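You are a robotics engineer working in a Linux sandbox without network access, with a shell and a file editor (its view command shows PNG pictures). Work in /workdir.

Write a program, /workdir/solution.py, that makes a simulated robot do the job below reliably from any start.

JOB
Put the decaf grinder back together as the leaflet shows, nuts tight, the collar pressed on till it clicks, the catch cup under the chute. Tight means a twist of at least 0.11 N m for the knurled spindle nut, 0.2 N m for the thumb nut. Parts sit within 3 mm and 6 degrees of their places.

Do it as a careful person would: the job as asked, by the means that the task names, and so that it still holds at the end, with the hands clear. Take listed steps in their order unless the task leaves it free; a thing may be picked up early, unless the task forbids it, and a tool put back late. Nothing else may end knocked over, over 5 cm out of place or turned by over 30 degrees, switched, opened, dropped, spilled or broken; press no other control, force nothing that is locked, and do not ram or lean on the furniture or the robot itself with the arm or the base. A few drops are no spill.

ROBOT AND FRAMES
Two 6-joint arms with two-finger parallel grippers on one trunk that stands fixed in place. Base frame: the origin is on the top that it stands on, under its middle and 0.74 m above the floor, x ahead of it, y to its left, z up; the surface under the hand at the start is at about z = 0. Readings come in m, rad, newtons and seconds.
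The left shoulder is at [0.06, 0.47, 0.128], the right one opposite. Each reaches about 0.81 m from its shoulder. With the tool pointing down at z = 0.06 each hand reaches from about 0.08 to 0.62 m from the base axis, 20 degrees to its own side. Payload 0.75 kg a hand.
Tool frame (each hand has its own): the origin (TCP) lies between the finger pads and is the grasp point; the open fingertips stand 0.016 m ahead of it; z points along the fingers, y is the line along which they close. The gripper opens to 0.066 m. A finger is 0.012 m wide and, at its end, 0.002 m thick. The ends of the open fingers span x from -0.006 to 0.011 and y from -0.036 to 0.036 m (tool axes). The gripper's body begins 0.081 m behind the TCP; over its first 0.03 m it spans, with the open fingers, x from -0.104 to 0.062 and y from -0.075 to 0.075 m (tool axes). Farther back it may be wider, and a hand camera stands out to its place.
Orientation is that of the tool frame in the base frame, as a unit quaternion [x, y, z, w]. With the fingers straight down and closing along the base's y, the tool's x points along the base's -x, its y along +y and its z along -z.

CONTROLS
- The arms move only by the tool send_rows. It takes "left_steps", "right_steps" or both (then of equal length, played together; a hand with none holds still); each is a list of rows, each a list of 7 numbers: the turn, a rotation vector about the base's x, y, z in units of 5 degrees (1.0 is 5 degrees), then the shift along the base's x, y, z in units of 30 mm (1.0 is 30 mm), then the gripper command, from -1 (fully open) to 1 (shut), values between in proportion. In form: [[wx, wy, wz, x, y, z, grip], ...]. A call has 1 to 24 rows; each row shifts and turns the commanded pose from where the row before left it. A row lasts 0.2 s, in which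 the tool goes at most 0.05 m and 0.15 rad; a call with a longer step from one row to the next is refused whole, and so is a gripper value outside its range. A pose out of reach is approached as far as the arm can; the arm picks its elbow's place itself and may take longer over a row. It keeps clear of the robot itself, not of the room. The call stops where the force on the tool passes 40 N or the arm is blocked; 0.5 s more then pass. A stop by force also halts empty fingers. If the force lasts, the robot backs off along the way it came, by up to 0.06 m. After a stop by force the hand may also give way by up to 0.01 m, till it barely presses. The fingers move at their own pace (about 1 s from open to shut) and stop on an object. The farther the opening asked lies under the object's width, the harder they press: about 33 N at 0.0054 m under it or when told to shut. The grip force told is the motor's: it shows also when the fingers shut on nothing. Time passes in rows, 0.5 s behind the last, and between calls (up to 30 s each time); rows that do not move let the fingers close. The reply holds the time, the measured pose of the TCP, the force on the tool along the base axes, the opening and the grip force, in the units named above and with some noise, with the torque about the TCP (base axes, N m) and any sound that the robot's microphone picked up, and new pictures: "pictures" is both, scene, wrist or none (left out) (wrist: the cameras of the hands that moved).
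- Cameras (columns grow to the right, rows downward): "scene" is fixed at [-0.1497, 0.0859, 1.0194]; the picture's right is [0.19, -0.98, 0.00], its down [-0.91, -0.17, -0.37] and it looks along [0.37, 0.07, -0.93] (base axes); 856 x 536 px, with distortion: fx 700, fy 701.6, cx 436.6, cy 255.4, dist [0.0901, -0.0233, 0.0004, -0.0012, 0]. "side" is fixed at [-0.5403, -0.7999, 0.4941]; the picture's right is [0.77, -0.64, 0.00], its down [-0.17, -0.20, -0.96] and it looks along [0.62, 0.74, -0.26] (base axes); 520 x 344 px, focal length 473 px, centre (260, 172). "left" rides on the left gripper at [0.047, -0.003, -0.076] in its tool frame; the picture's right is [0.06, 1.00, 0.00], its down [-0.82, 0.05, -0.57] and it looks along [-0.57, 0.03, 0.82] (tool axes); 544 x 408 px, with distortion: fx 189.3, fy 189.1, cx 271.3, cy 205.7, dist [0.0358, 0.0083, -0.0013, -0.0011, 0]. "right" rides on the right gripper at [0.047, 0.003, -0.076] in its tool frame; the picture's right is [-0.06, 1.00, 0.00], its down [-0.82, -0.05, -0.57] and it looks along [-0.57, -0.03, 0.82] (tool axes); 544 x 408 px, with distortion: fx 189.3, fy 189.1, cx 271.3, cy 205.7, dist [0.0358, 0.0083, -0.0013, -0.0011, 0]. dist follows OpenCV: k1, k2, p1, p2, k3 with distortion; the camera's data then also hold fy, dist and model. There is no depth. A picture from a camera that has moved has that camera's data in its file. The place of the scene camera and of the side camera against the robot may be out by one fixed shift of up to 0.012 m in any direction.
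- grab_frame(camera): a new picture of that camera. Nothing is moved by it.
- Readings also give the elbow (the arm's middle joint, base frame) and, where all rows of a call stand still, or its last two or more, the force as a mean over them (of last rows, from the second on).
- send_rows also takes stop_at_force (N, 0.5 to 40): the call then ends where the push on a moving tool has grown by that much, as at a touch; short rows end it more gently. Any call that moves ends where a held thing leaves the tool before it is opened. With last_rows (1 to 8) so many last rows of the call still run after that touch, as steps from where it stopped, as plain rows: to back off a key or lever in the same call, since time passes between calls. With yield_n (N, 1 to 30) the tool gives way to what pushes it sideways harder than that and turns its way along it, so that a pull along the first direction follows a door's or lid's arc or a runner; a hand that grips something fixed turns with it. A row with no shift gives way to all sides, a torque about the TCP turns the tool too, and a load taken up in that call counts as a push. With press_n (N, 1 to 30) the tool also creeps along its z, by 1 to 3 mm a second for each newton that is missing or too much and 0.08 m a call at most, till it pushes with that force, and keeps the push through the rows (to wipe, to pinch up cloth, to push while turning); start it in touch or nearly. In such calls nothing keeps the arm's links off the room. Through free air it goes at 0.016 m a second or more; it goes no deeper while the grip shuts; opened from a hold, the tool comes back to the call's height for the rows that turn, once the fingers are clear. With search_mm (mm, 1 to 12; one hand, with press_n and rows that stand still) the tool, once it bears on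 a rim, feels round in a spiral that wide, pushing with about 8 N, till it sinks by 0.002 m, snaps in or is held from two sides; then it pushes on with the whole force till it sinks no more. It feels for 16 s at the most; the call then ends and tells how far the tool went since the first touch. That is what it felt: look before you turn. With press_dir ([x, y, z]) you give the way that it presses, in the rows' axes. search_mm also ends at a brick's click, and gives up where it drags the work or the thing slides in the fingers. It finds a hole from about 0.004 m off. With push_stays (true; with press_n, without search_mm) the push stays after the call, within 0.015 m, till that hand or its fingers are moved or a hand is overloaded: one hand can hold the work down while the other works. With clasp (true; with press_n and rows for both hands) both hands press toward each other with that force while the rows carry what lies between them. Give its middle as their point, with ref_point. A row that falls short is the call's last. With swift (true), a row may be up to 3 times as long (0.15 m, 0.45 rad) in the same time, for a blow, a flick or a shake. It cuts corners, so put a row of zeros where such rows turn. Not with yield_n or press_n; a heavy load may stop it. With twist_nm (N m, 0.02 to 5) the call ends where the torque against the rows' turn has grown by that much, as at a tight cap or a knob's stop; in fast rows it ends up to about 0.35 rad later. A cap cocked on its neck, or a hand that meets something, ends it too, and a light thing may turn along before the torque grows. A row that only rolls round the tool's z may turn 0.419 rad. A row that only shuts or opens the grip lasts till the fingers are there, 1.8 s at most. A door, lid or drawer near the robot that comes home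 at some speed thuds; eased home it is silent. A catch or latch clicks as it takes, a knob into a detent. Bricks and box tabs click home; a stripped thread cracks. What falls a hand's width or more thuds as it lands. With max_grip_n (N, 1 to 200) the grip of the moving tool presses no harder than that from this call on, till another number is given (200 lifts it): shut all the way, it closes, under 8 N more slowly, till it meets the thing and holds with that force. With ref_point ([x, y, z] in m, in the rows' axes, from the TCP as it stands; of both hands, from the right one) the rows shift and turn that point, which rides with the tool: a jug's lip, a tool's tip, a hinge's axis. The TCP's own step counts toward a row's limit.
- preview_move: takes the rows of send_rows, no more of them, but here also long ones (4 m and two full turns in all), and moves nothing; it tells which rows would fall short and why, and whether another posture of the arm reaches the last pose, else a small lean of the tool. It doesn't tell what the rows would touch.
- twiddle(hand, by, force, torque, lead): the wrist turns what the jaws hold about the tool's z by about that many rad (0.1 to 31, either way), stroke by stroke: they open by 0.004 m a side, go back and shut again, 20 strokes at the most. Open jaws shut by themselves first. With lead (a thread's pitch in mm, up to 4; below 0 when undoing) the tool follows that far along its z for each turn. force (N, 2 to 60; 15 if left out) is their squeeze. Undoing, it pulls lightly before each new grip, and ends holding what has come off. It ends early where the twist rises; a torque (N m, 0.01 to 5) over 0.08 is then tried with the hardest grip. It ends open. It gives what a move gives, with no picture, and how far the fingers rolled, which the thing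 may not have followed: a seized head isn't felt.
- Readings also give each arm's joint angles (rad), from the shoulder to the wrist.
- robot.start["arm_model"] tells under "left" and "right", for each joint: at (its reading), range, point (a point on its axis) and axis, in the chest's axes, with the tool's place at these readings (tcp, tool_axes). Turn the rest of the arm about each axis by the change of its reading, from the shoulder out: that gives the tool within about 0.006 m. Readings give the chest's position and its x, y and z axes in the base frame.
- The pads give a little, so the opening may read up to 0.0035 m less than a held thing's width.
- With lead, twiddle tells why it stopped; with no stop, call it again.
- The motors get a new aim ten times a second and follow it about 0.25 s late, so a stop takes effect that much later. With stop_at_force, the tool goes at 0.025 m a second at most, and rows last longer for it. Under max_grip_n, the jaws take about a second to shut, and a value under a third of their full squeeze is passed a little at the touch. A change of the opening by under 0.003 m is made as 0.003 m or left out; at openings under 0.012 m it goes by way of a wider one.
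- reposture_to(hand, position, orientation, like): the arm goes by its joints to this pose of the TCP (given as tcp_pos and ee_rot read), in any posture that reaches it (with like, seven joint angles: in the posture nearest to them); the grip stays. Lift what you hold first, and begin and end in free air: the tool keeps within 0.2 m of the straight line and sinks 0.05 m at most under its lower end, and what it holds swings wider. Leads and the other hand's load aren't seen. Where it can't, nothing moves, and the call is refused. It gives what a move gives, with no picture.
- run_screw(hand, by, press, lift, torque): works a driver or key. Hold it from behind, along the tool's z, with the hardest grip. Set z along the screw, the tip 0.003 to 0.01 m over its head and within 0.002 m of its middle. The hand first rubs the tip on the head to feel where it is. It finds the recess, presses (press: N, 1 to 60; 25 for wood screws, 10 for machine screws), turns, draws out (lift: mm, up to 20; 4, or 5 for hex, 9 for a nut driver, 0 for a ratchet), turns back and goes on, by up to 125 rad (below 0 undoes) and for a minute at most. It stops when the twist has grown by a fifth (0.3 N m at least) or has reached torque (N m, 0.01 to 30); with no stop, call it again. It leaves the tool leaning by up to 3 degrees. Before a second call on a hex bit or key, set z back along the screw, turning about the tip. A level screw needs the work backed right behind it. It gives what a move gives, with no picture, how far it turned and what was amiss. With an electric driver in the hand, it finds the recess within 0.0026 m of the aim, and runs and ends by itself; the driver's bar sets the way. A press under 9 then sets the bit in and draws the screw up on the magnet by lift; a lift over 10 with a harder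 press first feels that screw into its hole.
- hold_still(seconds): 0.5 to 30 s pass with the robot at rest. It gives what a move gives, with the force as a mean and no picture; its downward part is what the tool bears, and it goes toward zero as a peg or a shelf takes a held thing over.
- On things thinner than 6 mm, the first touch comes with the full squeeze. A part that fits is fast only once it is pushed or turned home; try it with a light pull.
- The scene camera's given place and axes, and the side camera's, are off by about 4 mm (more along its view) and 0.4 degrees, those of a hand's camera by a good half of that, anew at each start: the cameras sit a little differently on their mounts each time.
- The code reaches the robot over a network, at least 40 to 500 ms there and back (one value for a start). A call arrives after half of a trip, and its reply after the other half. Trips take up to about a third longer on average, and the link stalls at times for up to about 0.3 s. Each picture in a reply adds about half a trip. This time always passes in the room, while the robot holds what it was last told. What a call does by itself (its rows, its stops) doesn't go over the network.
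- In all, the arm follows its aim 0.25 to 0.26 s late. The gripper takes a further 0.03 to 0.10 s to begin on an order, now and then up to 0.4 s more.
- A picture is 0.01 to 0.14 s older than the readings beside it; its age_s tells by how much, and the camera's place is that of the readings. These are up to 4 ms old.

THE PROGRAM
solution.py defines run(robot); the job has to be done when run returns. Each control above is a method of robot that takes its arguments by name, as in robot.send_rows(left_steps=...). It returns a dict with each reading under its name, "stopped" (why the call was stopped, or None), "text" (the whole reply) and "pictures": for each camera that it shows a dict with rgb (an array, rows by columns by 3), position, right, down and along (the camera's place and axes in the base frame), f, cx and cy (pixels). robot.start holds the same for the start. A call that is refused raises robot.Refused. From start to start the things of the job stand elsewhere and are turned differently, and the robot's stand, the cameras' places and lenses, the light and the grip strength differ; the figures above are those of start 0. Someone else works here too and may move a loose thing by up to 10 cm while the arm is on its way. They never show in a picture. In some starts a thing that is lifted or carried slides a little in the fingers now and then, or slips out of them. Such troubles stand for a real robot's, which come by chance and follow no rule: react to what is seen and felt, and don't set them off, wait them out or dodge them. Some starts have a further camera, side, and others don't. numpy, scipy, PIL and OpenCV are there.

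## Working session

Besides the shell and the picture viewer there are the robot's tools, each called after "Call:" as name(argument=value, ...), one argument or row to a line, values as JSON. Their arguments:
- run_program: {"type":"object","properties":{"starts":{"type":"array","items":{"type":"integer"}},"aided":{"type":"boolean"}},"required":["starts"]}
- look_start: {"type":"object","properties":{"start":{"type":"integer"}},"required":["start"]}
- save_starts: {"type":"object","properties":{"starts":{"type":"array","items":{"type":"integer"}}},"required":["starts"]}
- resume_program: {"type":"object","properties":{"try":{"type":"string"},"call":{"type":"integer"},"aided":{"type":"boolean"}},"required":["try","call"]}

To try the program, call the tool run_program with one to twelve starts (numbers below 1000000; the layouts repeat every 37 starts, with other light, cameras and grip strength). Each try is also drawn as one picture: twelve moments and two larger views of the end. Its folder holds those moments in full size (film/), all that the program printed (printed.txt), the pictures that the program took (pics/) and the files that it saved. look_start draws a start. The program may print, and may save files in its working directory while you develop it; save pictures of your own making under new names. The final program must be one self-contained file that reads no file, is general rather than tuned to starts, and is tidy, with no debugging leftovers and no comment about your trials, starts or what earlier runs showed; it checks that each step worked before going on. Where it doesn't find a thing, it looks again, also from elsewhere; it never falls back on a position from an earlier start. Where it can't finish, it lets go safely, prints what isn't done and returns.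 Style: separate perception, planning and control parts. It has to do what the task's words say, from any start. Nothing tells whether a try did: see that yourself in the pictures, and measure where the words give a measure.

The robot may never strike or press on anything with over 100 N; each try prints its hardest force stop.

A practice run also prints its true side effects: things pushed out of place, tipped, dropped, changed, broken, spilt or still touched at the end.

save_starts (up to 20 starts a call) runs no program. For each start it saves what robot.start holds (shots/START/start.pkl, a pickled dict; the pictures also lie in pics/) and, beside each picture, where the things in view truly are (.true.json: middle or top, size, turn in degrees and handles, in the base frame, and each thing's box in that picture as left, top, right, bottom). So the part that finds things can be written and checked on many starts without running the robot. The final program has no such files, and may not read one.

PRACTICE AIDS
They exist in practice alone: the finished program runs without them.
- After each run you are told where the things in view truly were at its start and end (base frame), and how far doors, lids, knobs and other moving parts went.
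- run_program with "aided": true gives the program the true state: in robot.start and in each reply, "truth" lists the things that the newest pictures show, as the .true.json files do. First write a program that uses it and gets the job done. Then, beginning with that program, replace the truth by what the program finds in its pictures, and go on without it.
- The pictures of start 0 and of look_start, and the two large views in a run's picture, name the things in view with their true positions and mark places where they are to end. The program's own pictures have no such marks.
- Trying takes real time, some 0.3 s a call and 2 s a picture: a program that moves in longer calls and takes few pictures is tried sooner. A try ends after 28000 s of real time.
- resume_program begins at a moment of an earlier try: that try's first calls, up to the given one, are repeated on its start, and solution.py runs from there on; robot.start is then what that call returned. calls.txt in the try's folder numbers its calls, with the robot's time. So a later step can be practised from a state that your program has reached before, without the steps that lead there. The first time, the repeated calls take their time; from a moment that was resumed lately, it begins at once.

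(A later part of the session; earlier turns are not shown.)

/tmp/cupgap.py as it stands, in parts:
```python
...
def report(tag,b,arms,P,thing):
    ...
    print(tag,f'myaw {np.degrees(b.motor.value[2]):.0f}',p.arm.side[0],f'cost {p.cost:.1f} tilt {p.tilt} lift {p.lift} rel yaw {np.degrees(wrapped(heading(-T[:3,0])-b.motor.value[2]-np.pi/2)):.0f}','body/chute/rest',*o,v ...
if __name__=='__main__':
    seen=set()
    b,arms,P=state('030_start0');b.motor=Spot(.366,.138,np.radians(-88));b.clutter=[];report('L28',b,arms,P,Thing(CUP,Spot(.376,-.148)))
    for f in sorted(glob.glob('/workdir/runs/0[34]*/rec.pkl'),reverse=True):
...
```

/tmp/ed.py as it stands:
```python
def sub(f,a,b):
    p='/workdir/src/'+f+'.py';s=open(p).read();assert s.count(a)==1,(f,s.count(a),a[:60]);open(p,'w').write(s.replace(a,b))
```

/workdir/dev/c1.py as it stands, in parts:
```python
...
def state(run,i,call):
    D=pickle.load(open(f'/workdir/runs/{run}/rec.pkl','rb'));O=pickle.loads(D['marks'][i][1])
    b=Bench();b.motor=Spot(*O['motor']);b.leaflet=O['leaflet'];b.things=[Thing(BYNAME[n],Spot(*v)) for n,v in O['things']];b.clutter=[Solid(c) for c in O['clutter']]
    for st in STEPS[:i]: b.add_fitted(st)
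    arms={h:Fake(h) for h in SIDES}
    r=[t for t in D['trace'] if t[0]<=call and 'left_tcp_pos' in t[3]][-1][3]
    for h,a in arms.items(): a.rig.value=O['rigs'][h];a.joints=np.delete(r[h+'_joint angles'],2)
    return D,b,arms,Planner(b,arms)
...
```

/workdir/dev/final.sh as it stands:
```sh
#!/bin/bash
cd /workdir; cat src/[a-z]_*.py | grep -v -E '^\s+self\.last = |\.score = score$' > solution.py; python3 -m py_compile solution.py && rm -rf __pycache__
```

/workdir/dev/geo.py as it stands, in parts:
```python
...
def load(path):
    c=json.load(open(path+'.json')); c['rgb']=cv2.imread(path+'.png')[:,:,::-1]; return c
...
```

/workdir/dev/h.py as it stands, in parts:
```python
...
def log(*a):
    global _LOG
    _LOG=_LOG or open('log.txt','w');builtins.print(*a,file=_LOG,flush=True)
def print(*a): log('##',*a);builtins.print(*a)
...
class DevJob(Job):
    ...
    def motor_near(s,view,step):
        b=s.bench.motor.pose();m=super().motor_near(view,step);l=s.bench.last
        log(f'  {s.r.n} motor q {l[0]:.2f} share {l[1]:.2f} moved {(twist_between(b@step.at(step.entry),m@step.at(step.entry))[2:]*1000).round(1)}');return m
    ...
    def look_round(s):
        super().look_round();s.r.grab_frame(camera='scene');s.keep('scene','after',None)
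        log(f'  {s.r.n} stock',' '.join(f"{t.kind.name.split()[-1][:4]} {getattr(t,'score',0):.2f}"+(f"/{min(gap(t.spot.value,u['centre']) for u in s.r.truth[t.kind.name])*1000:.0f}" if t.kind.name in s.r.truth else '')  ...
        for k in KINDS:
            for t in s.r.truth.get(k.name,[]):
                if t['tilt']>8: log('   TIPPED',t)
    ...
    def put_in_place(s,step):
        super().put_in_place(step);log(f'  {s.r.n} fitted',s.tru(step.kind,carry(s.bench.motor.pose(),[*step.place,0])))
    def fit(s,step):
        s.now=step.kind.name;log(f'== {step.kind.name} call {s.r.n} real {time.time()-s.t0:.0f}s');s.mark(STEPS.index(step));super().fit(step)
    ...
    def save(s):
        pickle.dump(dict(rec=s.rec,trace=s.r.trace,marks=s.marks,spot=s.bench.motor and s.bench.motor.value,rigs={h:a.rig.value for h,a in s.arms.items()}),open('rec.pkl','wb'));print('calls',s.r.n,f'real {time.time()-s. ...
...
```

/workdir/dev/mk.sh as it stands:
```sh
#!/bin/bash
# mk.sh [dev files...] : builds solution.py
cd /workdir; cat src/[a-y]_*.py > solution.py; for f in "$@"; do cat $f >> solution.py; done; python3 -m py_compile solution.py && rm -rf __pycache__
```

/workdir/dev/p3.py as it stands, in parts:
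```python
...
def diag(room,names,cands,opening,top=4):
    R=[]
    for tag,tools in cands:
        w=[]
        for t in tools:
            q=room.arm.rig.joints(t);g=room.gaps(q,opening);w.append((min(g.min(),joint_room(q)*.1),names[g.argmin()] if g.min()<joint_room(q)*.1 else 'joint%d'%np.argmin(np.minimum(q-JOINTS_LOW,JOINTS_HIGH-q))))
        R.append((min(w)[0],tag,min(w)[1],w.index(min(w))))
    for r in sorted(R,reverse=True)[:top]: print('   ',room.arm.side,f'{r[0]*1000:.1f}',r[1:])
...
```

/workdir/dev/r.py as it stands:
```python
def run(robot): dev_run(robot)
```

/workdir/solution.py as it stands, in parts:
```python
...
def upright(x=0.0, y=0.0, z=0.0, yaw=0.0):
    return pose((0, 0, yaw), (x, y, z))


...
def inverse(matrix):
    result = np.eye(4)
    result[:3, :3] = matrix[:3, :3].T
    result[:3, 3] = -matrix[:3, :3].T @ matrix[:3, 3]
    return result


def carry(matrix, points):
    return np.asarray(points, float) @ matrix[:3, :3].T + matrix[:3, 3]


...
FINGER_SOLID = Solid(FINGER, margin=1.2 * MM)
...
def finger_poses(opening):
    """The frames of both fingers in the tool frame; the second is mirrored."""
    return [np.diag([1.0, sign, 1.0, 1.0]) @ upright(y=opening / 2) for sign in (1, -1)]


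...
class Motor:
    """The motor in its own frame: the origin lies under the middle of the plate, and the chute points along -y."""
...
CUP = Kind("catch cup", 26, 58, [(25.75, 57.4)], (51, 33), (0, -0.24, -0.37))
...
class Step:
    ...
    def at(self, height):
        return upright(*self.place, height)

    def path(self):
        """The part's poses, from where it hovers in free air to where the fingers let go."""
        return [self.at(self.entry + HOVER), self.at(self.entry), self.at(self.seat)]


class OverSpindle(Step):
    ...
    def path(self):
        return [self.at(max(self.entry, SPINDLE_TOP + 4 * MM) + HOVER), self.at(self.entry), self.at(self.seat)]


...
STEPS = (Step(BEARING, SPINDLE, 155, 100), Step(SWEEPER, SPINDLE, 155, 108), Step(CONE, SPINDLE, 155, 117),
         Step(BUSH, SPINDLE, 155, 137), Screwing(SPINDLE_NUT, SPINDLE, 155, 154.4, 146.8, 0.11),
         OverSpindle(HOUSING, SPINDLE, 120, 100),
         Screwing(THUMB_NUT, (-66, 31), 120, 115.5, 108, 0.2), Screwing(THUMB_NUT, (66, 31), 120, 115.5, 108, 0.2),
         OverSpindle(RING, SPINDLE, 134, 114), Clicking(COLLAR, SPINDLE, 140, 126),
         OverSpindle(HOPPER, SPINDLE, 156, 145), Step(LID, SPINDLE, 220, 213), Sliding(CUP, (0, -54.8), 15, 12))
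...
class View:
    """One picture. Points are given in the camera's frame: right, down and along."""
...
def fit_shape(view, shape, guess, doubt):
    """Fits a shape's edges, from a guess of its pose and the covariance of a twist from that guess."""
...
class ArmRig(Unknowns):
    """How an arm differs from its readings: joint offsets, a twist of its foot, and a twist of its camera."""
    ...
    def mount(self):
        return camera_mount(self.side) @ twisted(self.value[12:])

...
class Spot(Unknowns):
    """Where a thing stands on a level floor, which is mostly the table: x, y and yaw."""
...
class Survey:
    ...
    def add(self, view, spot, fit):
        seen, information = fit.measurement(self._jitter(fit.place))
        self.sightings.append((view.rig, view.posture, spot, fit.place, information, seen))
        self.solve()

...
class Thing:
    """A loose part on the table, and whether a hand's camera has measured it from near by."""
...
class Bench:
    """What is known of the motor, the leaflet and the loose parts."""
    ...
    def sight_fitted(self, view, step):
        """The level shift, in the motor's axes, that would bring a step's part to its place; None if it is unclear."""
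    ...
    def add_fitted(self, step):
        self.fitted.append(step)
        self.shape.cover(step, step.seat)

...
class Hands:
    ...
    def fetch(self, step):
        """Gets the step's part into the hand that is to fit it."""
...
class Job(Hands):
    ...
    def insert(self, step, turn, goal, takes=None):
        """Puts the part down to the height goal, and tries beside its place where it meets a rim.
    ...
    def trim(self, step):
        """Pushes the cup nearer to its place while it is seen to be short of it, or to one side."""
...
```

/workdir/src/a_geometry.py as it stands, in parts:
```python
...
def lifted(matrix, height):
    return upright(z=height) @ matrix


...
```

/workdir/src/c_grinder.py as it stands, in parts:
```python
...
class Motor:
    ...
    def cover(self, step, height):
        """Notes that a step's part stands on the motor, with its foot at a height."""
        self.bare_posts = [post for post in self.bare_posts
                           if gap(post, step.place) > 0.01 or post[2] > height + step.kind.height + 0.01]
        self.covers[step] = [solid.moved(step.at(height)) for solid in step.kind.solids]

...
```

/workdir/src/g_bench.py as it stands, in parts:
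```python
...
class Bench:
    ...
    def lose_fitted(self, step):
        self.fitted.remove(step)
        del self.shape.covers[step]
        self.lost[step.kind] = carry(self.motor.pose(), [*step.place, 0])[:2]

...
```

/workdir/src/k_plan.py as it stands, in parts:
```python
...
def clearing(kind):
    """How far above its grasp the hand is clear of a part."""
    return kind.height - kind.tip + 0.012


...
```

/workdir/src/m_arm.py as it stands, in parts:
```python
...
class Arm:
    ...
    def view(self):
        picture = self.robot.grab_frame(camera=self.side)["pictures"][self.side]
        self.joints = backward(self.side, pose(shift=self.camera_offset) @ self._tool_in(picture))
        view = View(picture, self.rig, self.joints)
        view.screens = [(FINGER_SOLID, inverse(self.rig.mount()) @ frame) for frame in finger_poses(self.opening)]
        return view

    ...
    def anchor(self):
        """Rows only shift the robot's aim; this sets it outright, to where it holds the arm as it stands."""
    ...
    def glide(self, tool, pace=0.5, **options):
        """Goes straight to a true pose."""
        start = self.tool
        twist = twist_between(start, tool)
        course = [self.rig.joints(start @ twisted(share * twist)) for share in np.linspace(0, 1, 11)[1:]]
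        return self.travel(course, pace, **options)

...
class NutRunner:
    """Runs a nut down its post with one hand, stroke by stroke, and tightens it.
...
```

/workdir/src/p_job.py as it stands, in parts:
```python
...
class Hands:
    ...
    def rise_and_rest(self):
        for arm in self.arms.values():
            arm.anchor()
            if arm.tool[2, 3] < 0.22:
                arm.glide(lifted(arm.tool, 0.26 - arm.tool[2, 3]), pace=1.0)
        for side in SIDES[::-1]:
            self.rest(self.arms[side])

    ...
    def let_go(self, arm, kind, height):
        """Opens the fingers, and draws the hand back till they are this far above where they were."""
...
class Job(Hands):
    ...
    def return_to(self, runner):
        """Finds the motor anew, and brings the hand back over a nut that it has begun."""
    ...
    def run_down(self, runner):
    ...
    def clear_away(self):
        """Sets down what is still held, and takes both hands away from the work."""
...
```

```bash
cd /workdir && export OMP_NUM_THREADS=1 OPENBLAS_NUM_THREADS=1; python3 - <<'E'
import sys;sys.path.insert(0,'/tmp')
from ed import sub
sub('p_job','''        self.bench.add_fitted(step)
        if isinstance(step, Sliding):
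            with suppress(Mishap):
                self.trim(step)
''','''        self.bench.add_fitted(step)
''')
sub('p_job','''                self.fetch(step)
                self.put_in_place(step)
                return
''','''                if step not in self.bench.fitted:
                    self.fetch(step)
                    self.put_in_place(step)
                if isinstance(step, Sliding):
                    self.trim(step)
                return
''')
E
dev/mk.sh dev/h.py dev/r.py; cat > /tmp/insp4.py <<'E'
import pickle,numpy as np,time
exec(open('/workdir/solution.py').read().split('# ---- dev harness')[0])
np.set_printoptions(precision=2,suppress=True,linewidth=200)
step=STEPS[-1];C=pickle.load(open('/tmp/insp2.pkl','rb'));doubt=np.diag(np.square([0.002,0.002,0.002,0.003,0.003,0.0002]));res=[]
for n,im,fo,ce,di,sc,pl,q,loc in C:
    v=View.__new__(View);v.image,v.focal,v.centre,v.distortion=im,fo,ce,di;v.size=np.array(im.shape[1::-1]);v._grain={}
    v.screens=[(FINGER_SOLID,p) for p in sc]+[(b,pl) for b in Motor.blocks];t0=time.time()
    fits=[fit_shape(v,CUP,pl@upright(y=-s)@step.at(step.seat),doubt) for s in np.arange(0,0.035,0.005)]
    f=max(fits,key=lambda e:e.quality*e.share);f=fit_shape(v,CUP,f.place,doubt)
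    s=(inverse(pl)@f.place)[:2,3]*1000;res.append(s-loc)
    print(n,(s-loc).round(1),f'{f.quality:.2f} {f.share:.2f}',np.array([e.quality for e in fits]),f'{time.time()-t0:.1f}s')
print(np.mean(res,0),np.std(res,0))
E
python3 /tmp/insp4.py
```

```text
Traceback (most recent call last):
  File "/tmp/insp4.py", line 4, in <module>
    step=STEPS[-1];C=pickle.load(open('/tmp/insp2.pkl','rb'));doubt=np.diag(np.square([0.002,0.002,0.002,0.003,0.003,0.0002]));res=[]
                                 ~~~~^^^^^^^^^^^^^^^^^^^^^^^
FileNotFoundError: [Errno 2] No such file or directory: '/tmp/insp2.pkl'
```

```bash
cd /workdir && export OMP_NUM_THREADS=1 OPENBLAS_NUM_THREADS=1; sed -n '/^class View/,/    def project/p' src/d_fit.py; cat > /tmp/insp4.py <<'E'
import pickle,numpy as np,time,glob
exec(open('/workdir/solution.py').read().split('# ---- dev harness')[0])
np.set_printoptions(precision=2,suppress=True,linewidth=200)
step=STEPS[-1]
for f in sorted(glob.glob('/workdir/runs/0[45]*/rec.pkl')):
    R=pickle.load(open(f,'rb'))
    for r in R['rec']:
        if not r['tag'].startswith('inspect'): continue
        p=dict(r['pic']);p['rgb']=cv2.imdecode(p.pop('jpg'),1);rig=ArmRig(r['hand']);rig.value=r['rig'].copy();rig.guess=rig.value.copy();rig.spread=rig.spread*.05
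        v=View(p,rig,r['q']);v.screens=[(FINGER_SOLID,inverse(rig.mount())@fr) for fr in finger_poses(r['opening'])]
        b=Bench();b.motor=Spot(*r['motor'],.002,.015)
        for st in STEPS: b.add_fitted(st)
        t0=time.time();s=b.sight_fitted(v,step);m=r['truth']['grinder motor'][0];c=r['truth']['catch cup'][0]
        loc=carry(inverse(upright(*m['centre'][:2],0,np.radians(m['yaw']))),c['centre'])[:2]*1000
        print(f.split('/')[-2],None if s is None else ((step.place-carry(step.GLARE,s)[:2])*1000).round(1),'true',loc.round(1),np.array(b.last),f'{time.time()-t0:.1f}s',flush=True)
E
python3 /tmp/insp4.py
```

```text
class View:
    """One picture. Points are given in the camera's frame: right, down and along."""

    def __init__(self, picture, rig, posture):
        self.rig, self.posture = rig, posture
        self.image = cv2.GaussianBlur(np.asarray(picture["rgb"], np.float32), (0, 0), 0.6)
        self.focal = np.array([picture["f"], picture.get("fy", picture["f"])])
        self.centre = np.array([picture["cx"], picture["cy"]])
        self.distortion = picture.get("dist", (0.0,) * 5)
        self.size = np.array(self.image.shape[1::-1])
        self.screens = []
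        self._grain = {}

    @property
    def camera(self):
        return self.rig.camera(self.posture)[0]

    def project(self, points):
045_start49 [  0.9 -60. ] true [  0.6 -60.5] [0.85 0.84] 0.2s
045_start49 [ -0.2 -55.6] true [ -0.9 -56.3] [0.8  0.82] 0.1s
048_start16 [  0.8 -52.7] true [  1.1 -53.1] [0.86 0.79] 0.1s
048_start47 [ -0.5 -53.5] true [ -1.6 -53.1] [0.79 0.79] 0.1s
048_start73 [  1.6 -57.3] true [  1.  -57.1] [0.89 0.77] 0.2s
048_start73 [  0.7 -56.8] true [ -0.1 -56.2] [0.88 0.77] 0.2s
049_start44 [  1.5 -57.8] true [  1. -58.] [0.84 0.79] 0.2s
049_start44 [  1.5 -57.6] true [  1. -57.] [0.82 0.77] 0.1s
049_start44 [ -0.5 -58.1] true [ -1. -58.] [0.88 0.79] 0.1s
049_start47 [ -0.6 -57.1] true [ -1.  -57.1] [0.78 0.8 ] 0.2s
049_start47 [ -0.5 -54.2] true [ -0.8 -55.1] [0.81 0.79] 0.2s
049_start53 [  1.2 -54.3] true [  0.1 -55. ] [0.76 0.79] 0.1s
049_start73 [  0.5 -55.6] true [  0.8 -55.1] [0.87 0.77] 0.1s
050_start44 [  0.6 -58.5] true [  0. -58.] [0.83 0.79] 0.1s
050_start44 [  1.9 -53.6] true [  1. -54.] [0.81 0.75] 0.1s
051_start44 [  1.9 -57.4] true [  1. -58.] [0.87 0.77] 0.1s
051_start44 [  1.9 -55.9] true [  1. -56.] [0.8  0.77] 0.1s
052_start47 [ -0.6 -54.9] true [ -0.8 -55.1] [0.76 0.8 ] 0.1s
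054_start44 [  0.3 -59.5] true [  0. -60.] [0.84 0.79] 0.1s
054_start44 [ -0.5 -54.9] true [ -1. -55.] [0.79 0.77] 0.1s
055_start73 [  0.9 -57. ] true [ -0.  -57.1] [0.9  0.77] 0.1s
055_start73 [ -0.4 -57.1] true [ -2.  -57.3] [0.92 0.77] 0.2s
055_start73 [ -0.9 -56.1] true [ -2.1 -56.3] [0.97 0.75] 0.2s
```

```bash
cd /workdir && cat > dev/x_far.py <<'E'
def run(robot):
    st=robot.send_rows(left_steps=[[0]*6+[-1]],right_steps=[[0]*6+[-1]],pictures='both')
    j=DevJob(robot,st)
    try:
        for s in STEPS: j.bench.add_fitted(s)
        j.rise_and_rest();j.fit(STEPS[12]);j.clear_away()
    except Exception: log(traceback.format_exc());print(traceback.format_exc()[-400:])
    j.save()
E
cat > dev/x_nut.py <<'E'
def run(robot):
    g=1-2*.035/.066
    st=robot.send_rows(left_steps=[[0]*6+[g]],right_steps=[[0]*6+[-1]],pictures='both')
    j=DevJob(robot,st);step=STEPS[6];arm=j.arms['left'];arm.grip=g
    try:
        for s in STEPS[:6]: j.bench.add_fitted(s)
        j.bench.shape.cover(step,.113)
        arm.anchor();arm.glide(lifted(arm.tool,.04),pace=.3);j.rise_and_rest();j.look_round()
        log('motor',j.bench.motor.value,j.r.truth['grinder motor'])
        j.bench.motor=Spot(.426,.138,np.radians(96),.001,.005)
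        def locate(height):
            j.bench.shape.cover(step,height);return j.motor_near(arm.view(),step)
        runner=NutRunner(arm,step,0.0,(0,0),locate);runner.turned=10.0
        j.return_to(runner);log('motor',j.bench.motor.value,j.r.truth['grinder motor'])
        j.run_down(runner);j.let_go(arm,step.kind,clearing(step.kind));j.bench.add_fitted(step)
        for s in STEPS[7:]: j.fit(s)
        j.clear_away()
    except Exception: log(traceback.format_exc());print(traceback.format_exc()[-400:])
    j.save()
E
dev/mk.sh dev/h.py dev/x_far.py
```

```text
(no output)
```

Call:
resume_program(
  try="056_start344646",
  call=925,
  aided=true,
)

```text
start 344646: the program ran to its end; ended at 1396 s after 96 calls; force stops 0; side effects: none; picture: runs/061_start344646/film.png
truly, at the start (base frame, m): grinder motor middle [0.366, 0.137, 0.078], turned -88.0 degrees; brass bearing middle [0.399, 0.33, 0.004], turned -130.0 degrees; sweeper middle [0.377, 0.431, 0.005], turned -177.0 degrees; cone burr middle [0.454, 0.421, 0.01], turned 122.0 degrees; red bush middle [0.237, 0.468, 0.005], turned 40.0 degrees; burr housing middle [0.172, 0.335, 0.017], turned 83.0 degrees; ring burr middle [0.162, 0.168, 0.014], turned -135.0 degrees; bean hopper middle [0.453, -0.015, 0.038], turned -4.0 degrees; knobbed lid middle [0.2, -0.179, 0.014], turned -92.0 degrees; catch cup middle [0.376, -0.148, 0.029], turned -65.0 degrees; knurled spindle nut middle [0.328, 0.434, 0.006], turned 160.0 degrees; thumb nut middle [0.603, -0.025, 0.007], turned 48.0 degrees; thumb nut middle [0.473, -0.163, 0.007], turned 104.0 degrees; grind collar middle [0.188, -0.049, 0.015], turned 13.0 degrees; grinder leaflet middle [0.605, 0.311, 0.133], turned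 -89.0 degrees
truly, at the end (base frame, m): grinder motor middle [0.366, 0.138, 0.078], turned -88.0 degrees; burr housing middle [0.397, 0.139, 0.117], turned 92.0 degrees; bean hopper middle [0.398, 0.139, 0.183], turned -149.0 degrees; knobbed lid middle [0.398, 0.14, 0.227], turned 1.0 degrees; catch cup middle [0.311, 0.137, 0.041], turned 165.0 degrees; thumb nut middle [0.394, 0.205, 0.115], turned 6.0 degrees; thumb nut middle [0.399, 0.073, 0.115], turned -70.0 degrees; grind collar middle [0.397, 0.139, 0.141], turned 45.0 degrees; tap handle middle [0.275, -0.48, 0.07], turned 90.0 degrees; tap handle middle [0.335, -0.48, 0.07], turned 90.0 degrees; tap handle middle [0.395, -0.48, 0.07], turned 90.0 degrees; tap lever middle [0.275, -0.54, 0.037], turned -90.0 degrees; drying rack middle [0.335, -0.51, 0.019], turned -90.0 degrees; tap lever middle [0.335, -0.54, 0.037], turned -90.0 degrees; tap lever middle [0.395, -0.54, 0.037], turned -90.0 degrees; grinder leaflet middle [0.605, 0.311, 0.133], turned -89.0 degrees
calls 95 real 197s
```

```bash
cd /workdir; d=$(ls -d runs/* | tail -1); echo $d; cut -c1-200 $d/log.txt | tail -20; dev/mk.sh dev/h.py dev/x_nut.py
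```

```text
runs/061_start344646
== catch cup call 2 real 1s
  46 stock  0 of 0
  50 inspect views 1 left [0.86 0.89] says [ -0.87 -71.55] TRUE [0.294, 0.136] local [ -0.5 -72. ] z [0.012, 0.07] tilt 0 yaw 172.0 (age 0)
  77 inspect views 1 left [0.84 0.8 ] says [  0.94 -56.73] TRUE [0.309, 0.135] local [  1.  -57.1] z [0.012, 0.07] tilt 0 yaw 165.0 (age 0)
  94 inspect views 1 left [0.89 0.8 ] says [ -0.54 -53.81] TRUE [0.311, 0.137] local [ -0.9 -55. ] z [0.012, 0.07] tilt 0 yaw 165.0 (age 0)
## calls 95 real 197s
```

Call:
resume_program(
  try="056_start333044",
  call=405,
  aided=true,
)

```text
start 333044: the program ran to its end; ended at 1546 s after 593 calls; force stops 0; side effects: none; picture: runs/062_start333044/film.png
truly, at the start (base frame, m): grinder motor middle [0.414, 0.125, 0.078], turned 89.0 degrees; brass bearing middle [0.414, 0.447, 0.004], turned -179.0 degrees; sweeper middle [0.264, 0.463, 0.005], turned -148.0 degrees; cone burr middle [0.371, 0.333, 0.01], turned 141.0 degrees; red bush middle [0.058, 0.192, 0.005], turned 15.0 degrees; burr housing middle [0.149, 0.095, 0.017], turned -21.0 degrees; ring burr middle [0.532, -0.049, 0.014], turned -58.0 degrees; bean hopper middle [0.351, -0.266, 0.038], turned 80.0 degrees; knobbed lid middle [0.502, -0.143, 0.014], turned 3.0 degrees; catch cup middle [0.4, -0.152, 0.029], turned -64.0 degrees; knurled spindle nut middle [0.229, 0.559, 0.006], turned 93.0 degrees; thumb nut middle [0.2, 0.01, 0.007], turned 84.0 degrees; thumb nut middle [0.218, -0.085, 0.007], turned -90.0 degrees; grind collar middle [0.302, -0.112, 0.015], turned 1.0 degrees; grinder leaflet middle [0.63, 0.261, 0.133], turned -90.0 degrees; tap handle middle [0.335, -0.48, 0.07], turned 90.0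 degrees
truly, at the end (base frame, m): grinder motor middle [0.402, 0.115, 0.078], turned 82.0 degrees; brass bearing middle [0.371, 0.119, 0.104], turned 128.0 degrees; cone burr middle [0.371, 0.12, 0.127], turned 119.0 degrees; red bush middle [0.371, 0.12, 0.141], turned 54.0 degrees; burr housing middle [0.371, 0.119, 0.117], turned 82.0 degrees; ring burr middle [0.37, 0.12, 0.128], turned 25.0 degrees; bean hopper middle [0.371, 0.12, 0.183], turned 153.0 degrees; knobbed lid middle [0.37, 0.12, 0.227], turned 55.0 degrees; catch cup middle [0.456, 0.109, 0.041], turned -85.0 degrees; knurled spindle nut middle [0.371, 0.119, 0.153], turned 157.0 degrees; thumb nut middle [0.362, 0.054, 0.115], turned -144.0 degrees; thumb nut middle [0.38, 0.185, 0.115], turned 59.0 degrees; grind collar middle [0.371, 0.119, 0.141], turned 23.0 degrees; tap handle middle [0.275, -0.48, 0.07], turned 90.0 degrees; tap handle middle [0.335, -0.48, 0.07], turned 90.0 degrees; tap handle middle [0.395, -0.48, 0.07], turned 90.0 degrees
calls 592 real 1649s
```

```bash
cd /workdir; d=$(ls -d runs/* | tail -1); echo $d; grep -v -E 'load q|motor q' $d/log.txt | cut -c1-190 | tail -70
```

```text
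runs/062_start333044
  50 stock burr 0.61/3 hopp 0.53/2 nut 0.48/1 cup 0.47/3 coll 0.46/0 lid 0.44/1 6 of 7
motor [0.4  0.12 1.46] [{'name': 'grinder motor', 'centre': [0.404, 0.116, 0.078], 'size': [0.19, 0.182, 0.155], 'yaw': 83.0, 'tilt': 0, 'foot_top_z': [0.0, 0.155], 'call': 50}]
motor [0.4  0.12 1.46] [{'name': 'grinder motor', 'centre': [0.404, 0.116, 0.078], 'size': [0.19, 0.182, 0.155], 'yaw': 83.0, 'tilt': 0, 'foot_top_z': [0.0, 0.155], 'call': 77}]
   85 stroke 15.4 twist 0.07 False 17s
   91 stroke 20.8 twist 0.05 False 14s
   96 stroke 26.2 twist 0.06 False 14s
   103 stroke 31.5 twist 0.03 False 15s
   114 stroke 36.7 twist -0.01 True 31s
   115 wring [0.   0.33] 0.0249 4s
== thumb nut call 118 real 321s
  122 plan left cost 4.9 yaw -1.31 tilt 0.0 lift 0.0 skew -1.309 None  at [218.52 -84.19  -0.  ] [[0.362, 0.054, 0.115], [0.218, -0.085, 0.007]]
  145 lower True foot 115.6 goal 115.5 F [ 3.3 -2.4 15.4]
   150 engage True rise 0.1 turned 4.8 arc [ 1.97 -3.43] 60s
   157 stroke 10.2 twist 0.03 False 15s
   161 stroke 15.6 twist 0.03 False 16s
   166 stroke 21.0 twist 0.05 False 14s
   174 stroke 26.4 twist 0.05 False 14s
   183 stroke 31.8 twist 0.04 False 15s
   193 stroke 37.2 twist 0.05 False 32s
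   202 stroke 37.9 twist 0.05 True 16s
   207 wring [0.   0.16 0.24 0.28 0.29 0.37] 0.0238 20s
  210 fitted TRUE [0.38, 0.185] local [66.3 31.5] z [0.108, 0.122] tilt 0 yaw 59.0 (age 0)
== ring burr call 210 real 693s
  214 plan right cost 3.0 yaw 0.79 tilt 0.4 lift 0.0 skew 0.785 [ 0.14 -0.  ]  at [533.03 -44.95  -0.  ] [[0.532, -0.049, 0.014]]
  238 plan left cost 0.5 yaw -1.57 tilt 0.0 lift 0.0 skew -2.347 None  at [142.14  -5.86 776.48] [[0.141, -0.005, 0.014]]
  258 lower False foot 132.4 goal 114.0 F [ 10.1 -10.6   1.7]
  282 lower True foot 114.9 goal 114.0 F [ 5.8 -7.8 15.9]
  285 fitted TRUE [0.37, 0.12] local [ 0.5 32.4] z [0.114, 0.142] tilt 0 yaw 25.0 (age 0)
== grind collar call 285 real 843s
  288 plan left cost 2.2 yaw -1.31 tilt 0.4 lift 0.0 skew -1.309 None  at [ 302.97 -111.16    0.  ] [[0.302, -0.112, 0.015]]
  305 lower False foot 141.9 goal 129.0 F [-0.3  0.8  2.7]
  328 lower True foot 126.4 goal 129.0 F [ 0.6  1.  12.4]
   call 330 {'heard': 'snap'} None
  333 fitted TRUE [0.371, 0.119] local [-0.4 31.3] z [0.126, 0.156] tilt 0 yaw 23.0 (age 0)
== bean hopper call 333 real 958s
  337 plan right cost 1.5 yaw 0.52 tilt 0.0 lift 0.0 skew 0.524 [ 0.15 -0.  ]  at [ 355.36 -262.36   -0.  ] [[0.351, -0.266, 0.038]]
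  362 plan left cost 0.5 yaw -1.31 tilt 0.0 lift 0.0 skew -2.092 None  at [154.25  -9.66 782.97] [[0.154, -0.009, 0.038]]
  387 lower False foot 154.7 goal 145.0 F [  7.8 -10.6   4.7]
  405 lower False foot 155.4 goal 145.0 F [ 11.1 -14.2   8.6]
  423 lower True foot 145.1 goal 145.0 F [  9.  -10.4   5.5]
  426 fitted TRUE [0.37, 0.12] local [ 0.5 32.4] z [0.145, 0.22] tilt 0 yaw 149.0 (age 0)
== knobbed lid call 426 real 1132s
  430 plan right cost 2.2 yaw 0.79 tilt 0.2 lift 0.0 skew 0.785 [ 0.15 -0.  ]  at [ 503.61 -138.33   -0.  ] [[0.502, -0.143, 0.014]]
  456 plan left cost 0.7 yaw -1.31 tilt 0.2 lift 0.0 skew -1.835 None  at [154.1   -8.27 525.95] [[0.153, -0.007, 0.014]]
  477 lower False foot 222.7 goal 213.0 F [ 3.6 -4.8  1.1]
  499 lower True foot 213.5 goal 213.0 F [ 11.  -13.5   9.2]
  502 fitted TRUE [0.37, 0.12] local [ 0.5 32.4] z [0.213, 0.241] tilt 0 yaw 55.0 (age 0)
== catch cup call 502 real 1292s
  506 plan right cost 35.3 yaw 0.79 tilt 0.0 lift 0.0 skew 0.785 [ 0.18 -0.06]  at [ 402.68 -147.01   -0.  ] [[0.4, -0.152, 0.029]]
  532 plan left cost 35.2 yaw -1.31 tilt 0.6 lift 0.012 skew -1.825 None  at [185.5  -70.22 516.12] [[0.184, -0.068, 0.029]]
  562 fitted TRUE [0.463, 0.107] local [  0.6 -61.5] z [0.012, 0.07] tilt 0 yaw -81.0 (age 0)
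  565 inspect views 1 left [0.91 0.79] says [  0.75 -61.52] TRUE [0.463, 0.107] local [  0.6 -61.5] z [0.012, 0.07] tilt 0 yaw -81.0 (age 0)
  585 inspect views 1 left [0.88 0.77] says [  2.11 -54.67] TRUE [0.456, 0.109] local [  1.6 -54.3] z [0.012, 0.07] tilt 0 yaw -85.0 (age 0)
  588 inspect views 1 left [0.81 0.75] says [  1.88 -54.47] TRUE [0.456, 0.109] local [  1.6 -54.3] z [0.012, 0.07] tilt 0 yaw -85.0 (age 0)
  591 inspect views 1 left [0.86 0.75] says [  1.98 -54.6 ] TRUE [0.456, 0.109] local [  1.6 -54.3] z [0.012, 0.07] tilt 0 yaw -85.0 (age 0)
## calls 592 real 1649s
```

```bash
cd /workdir && export OMP_NUM_THREADS=1 OPENBLAS_NUM_THREADS=1; dev/final.sh && awk 'length>120 {print FILENAME": "FNR": "$0}' solution.py; grep -n -i -E 'truth|debug|TODO|open\(|pickle|start [0-9]|trial|self\.last|\.score|_grasp\(self' solution.py; cat > /tmp/unused.py <<'E'
import ast,collections,builtins
src=open('/workdir/solution.py').read();t=ast.parse(src)
defs=set();used=collections.Counter();names=set()
for n in ast.walk(t):
    if isinstance(n,(ast.FunctionDef,ast.ClassDef)): defs.add(n.name)
    if isinstance(n,ast.arg): names.add(n.arg)
    if isinstance(n,ast.ExceptHandler) and n.name: names.add(n.name)
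    if isinstance(n,ast.Name) and isinstance(n.ctx,ast.Store): defs.add(n.id)
    if isinstance(n,ast.Attribute) and isinstance(n.ctx,ast.Store): defs.add(n.attr)
    if isinstance(n,(ast.Import,ast.ImportFrom)):
        for a in n.names: defs.add(a.asname or a.name)
loads=set()
for n in ast.walk(t):
    if isinstance(n,ast.Name) and isinstance(n.ctx,ast.Load): used[n.id]+=1;loads.add(n.id)
    if isinstance(n,ast.Attribute) and isinstance(n.ctx,ast.Load): used[n.attr]+=1
print('unused',sorted(d for d in defs if not used[d] and not d.startswith('__')),'undefined',loads-defs-names-set(dir(builtins)))
print(len(src.splitlines()),'lines')
E
python3 /tmp/unused.py; cat > /tmp/cg2.py <<'E'
exec(open('/tmp/cupgap.py').read().split("if __name__")[0])
b,arms,P=state('030_start0');b.motor=Spot(.366,.138,np.radians(-88));b.clutter=[];report('L28',b,arms,P,Thing(CUP,Spot(.376,-.148)))
b,arms,P=state('030_start0');b.motor=Spot(.318,.119,np.radians(-93));b.clutter=[];report('L18',b,arms,P,Thing(CUP,Spot(.277,-.323)))
b,arms,P=state('030_start0');b.add_fitted(step);b.lose_fitted(step);print(len(b.fitted),b.lost.values())
E
python3 /tmp/cg2.py; sed -n '/    def screw/,/    def press/p' solution.py
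```

```text
2006:        return nut_grasp(self.step, self.motor, yaw, 0.0, self.lean)
unused ['_'] undefined set()
2642 lines
L28 myaw -88 l cost 1.5 tilt -0.3 lift 0.0 rel yaw 179 body/chute/rest 24/18/9 28/18/13 31/19/17 34/20/20 via r 3 18s
L18 myaw -93 l cost 1.5 tilt -0.3 lift 0.0 rel yaw 179 body/chute/rest 24/18/9 28/18/13 31/19/17 34/20/20 via r 3 17s
12 dict_values([array([0.27, 0.17])])
    def screw(self, step, turn):
        arm = self.load.arm
        room, lean = self.planner.room(arm), self.planner.lean(arm, step)

        def locate(height):
            self.bench.shape.cover(step, height)
            return self.motor_near(arm.view(), step)

        def takes(motor):
            engaged.append(runner.engage(motor, last_yaw))
            if engaged == [False, False]:
                self.load.kind = fallen(step.kind, np.pi)
                raise Mishap(f"the thread does not take the {step.kind.name} this way up")
            return engaged[-1]

        runner = NutRunner(arm, step, lean, self.planner.arc(room, step, 0.0, lean), locate)
        last_yaw, engaged = self.planner.arc(room, step, self.load.tilt)[1], []
        self.insert(step, turn, step.start, takes)
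        self.load = None
        self.run_down(runner)

    def return_to(self, runner):
        """Finds the motor anew, and brings the hand back over a nut that it has begun."""
        arm, step = runner.arm, runner.step
        arm.anchor()
        arm.open_to(release_width(step.kind))
        if arm.tool[2, 3] < 0.2:
            arm.glide(lifted(arm.tool, 0.04), pace=0.3)
        self.find_motor()
        self.tour(arm.side)
        runner.motor, runner.lean = self.bench.motor.pose(), self.planner.lean(arm, step)
        runner.arc = self.planner.arc(self.planner.room(arm), step, 0.0, runner.lean)
        arm.open_to(release_width(step.kind))
        self.go(arm, lifted(runner.grasp(runner.arc[0]), HOVER))

    def run_down(self, runner):
        for tries in range(4):
            try:
                if tries:
                    self.return_to(runner)
                runner.run()
                return
            except Mishap as mishap:
                print(f"Trying again: {mishap}.")
        raise Stuck(f"the {runner.step.kind.name} could not be run down")

    def press(self, step, turn):
```

```bash
cd /workdir && python3 - <<'E'
import sys;sys.path.insert(0,'/tmp')
from ed import sub
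sub('p_job','''    def run_down(self, runner):
''','''    def run_down(self, runner):
        """Runs a nut down till it is tight, and comes back to it where the hand loses it."""
''')
E
dev/final.sh; python3 /tmp/unused.py; cp solution.py /tmp/final_063.py; rm -rf /tmp/src_bak11; cp -r src /tmp/src_bak11; ls runs | grep -E 'start(259065|555118|737637|724787|637482|515836|513298|333070|400304|545787|51623|152276)$' | wc -l
```

```text
unused ['_'] undefined set()
2643 lines
0
```

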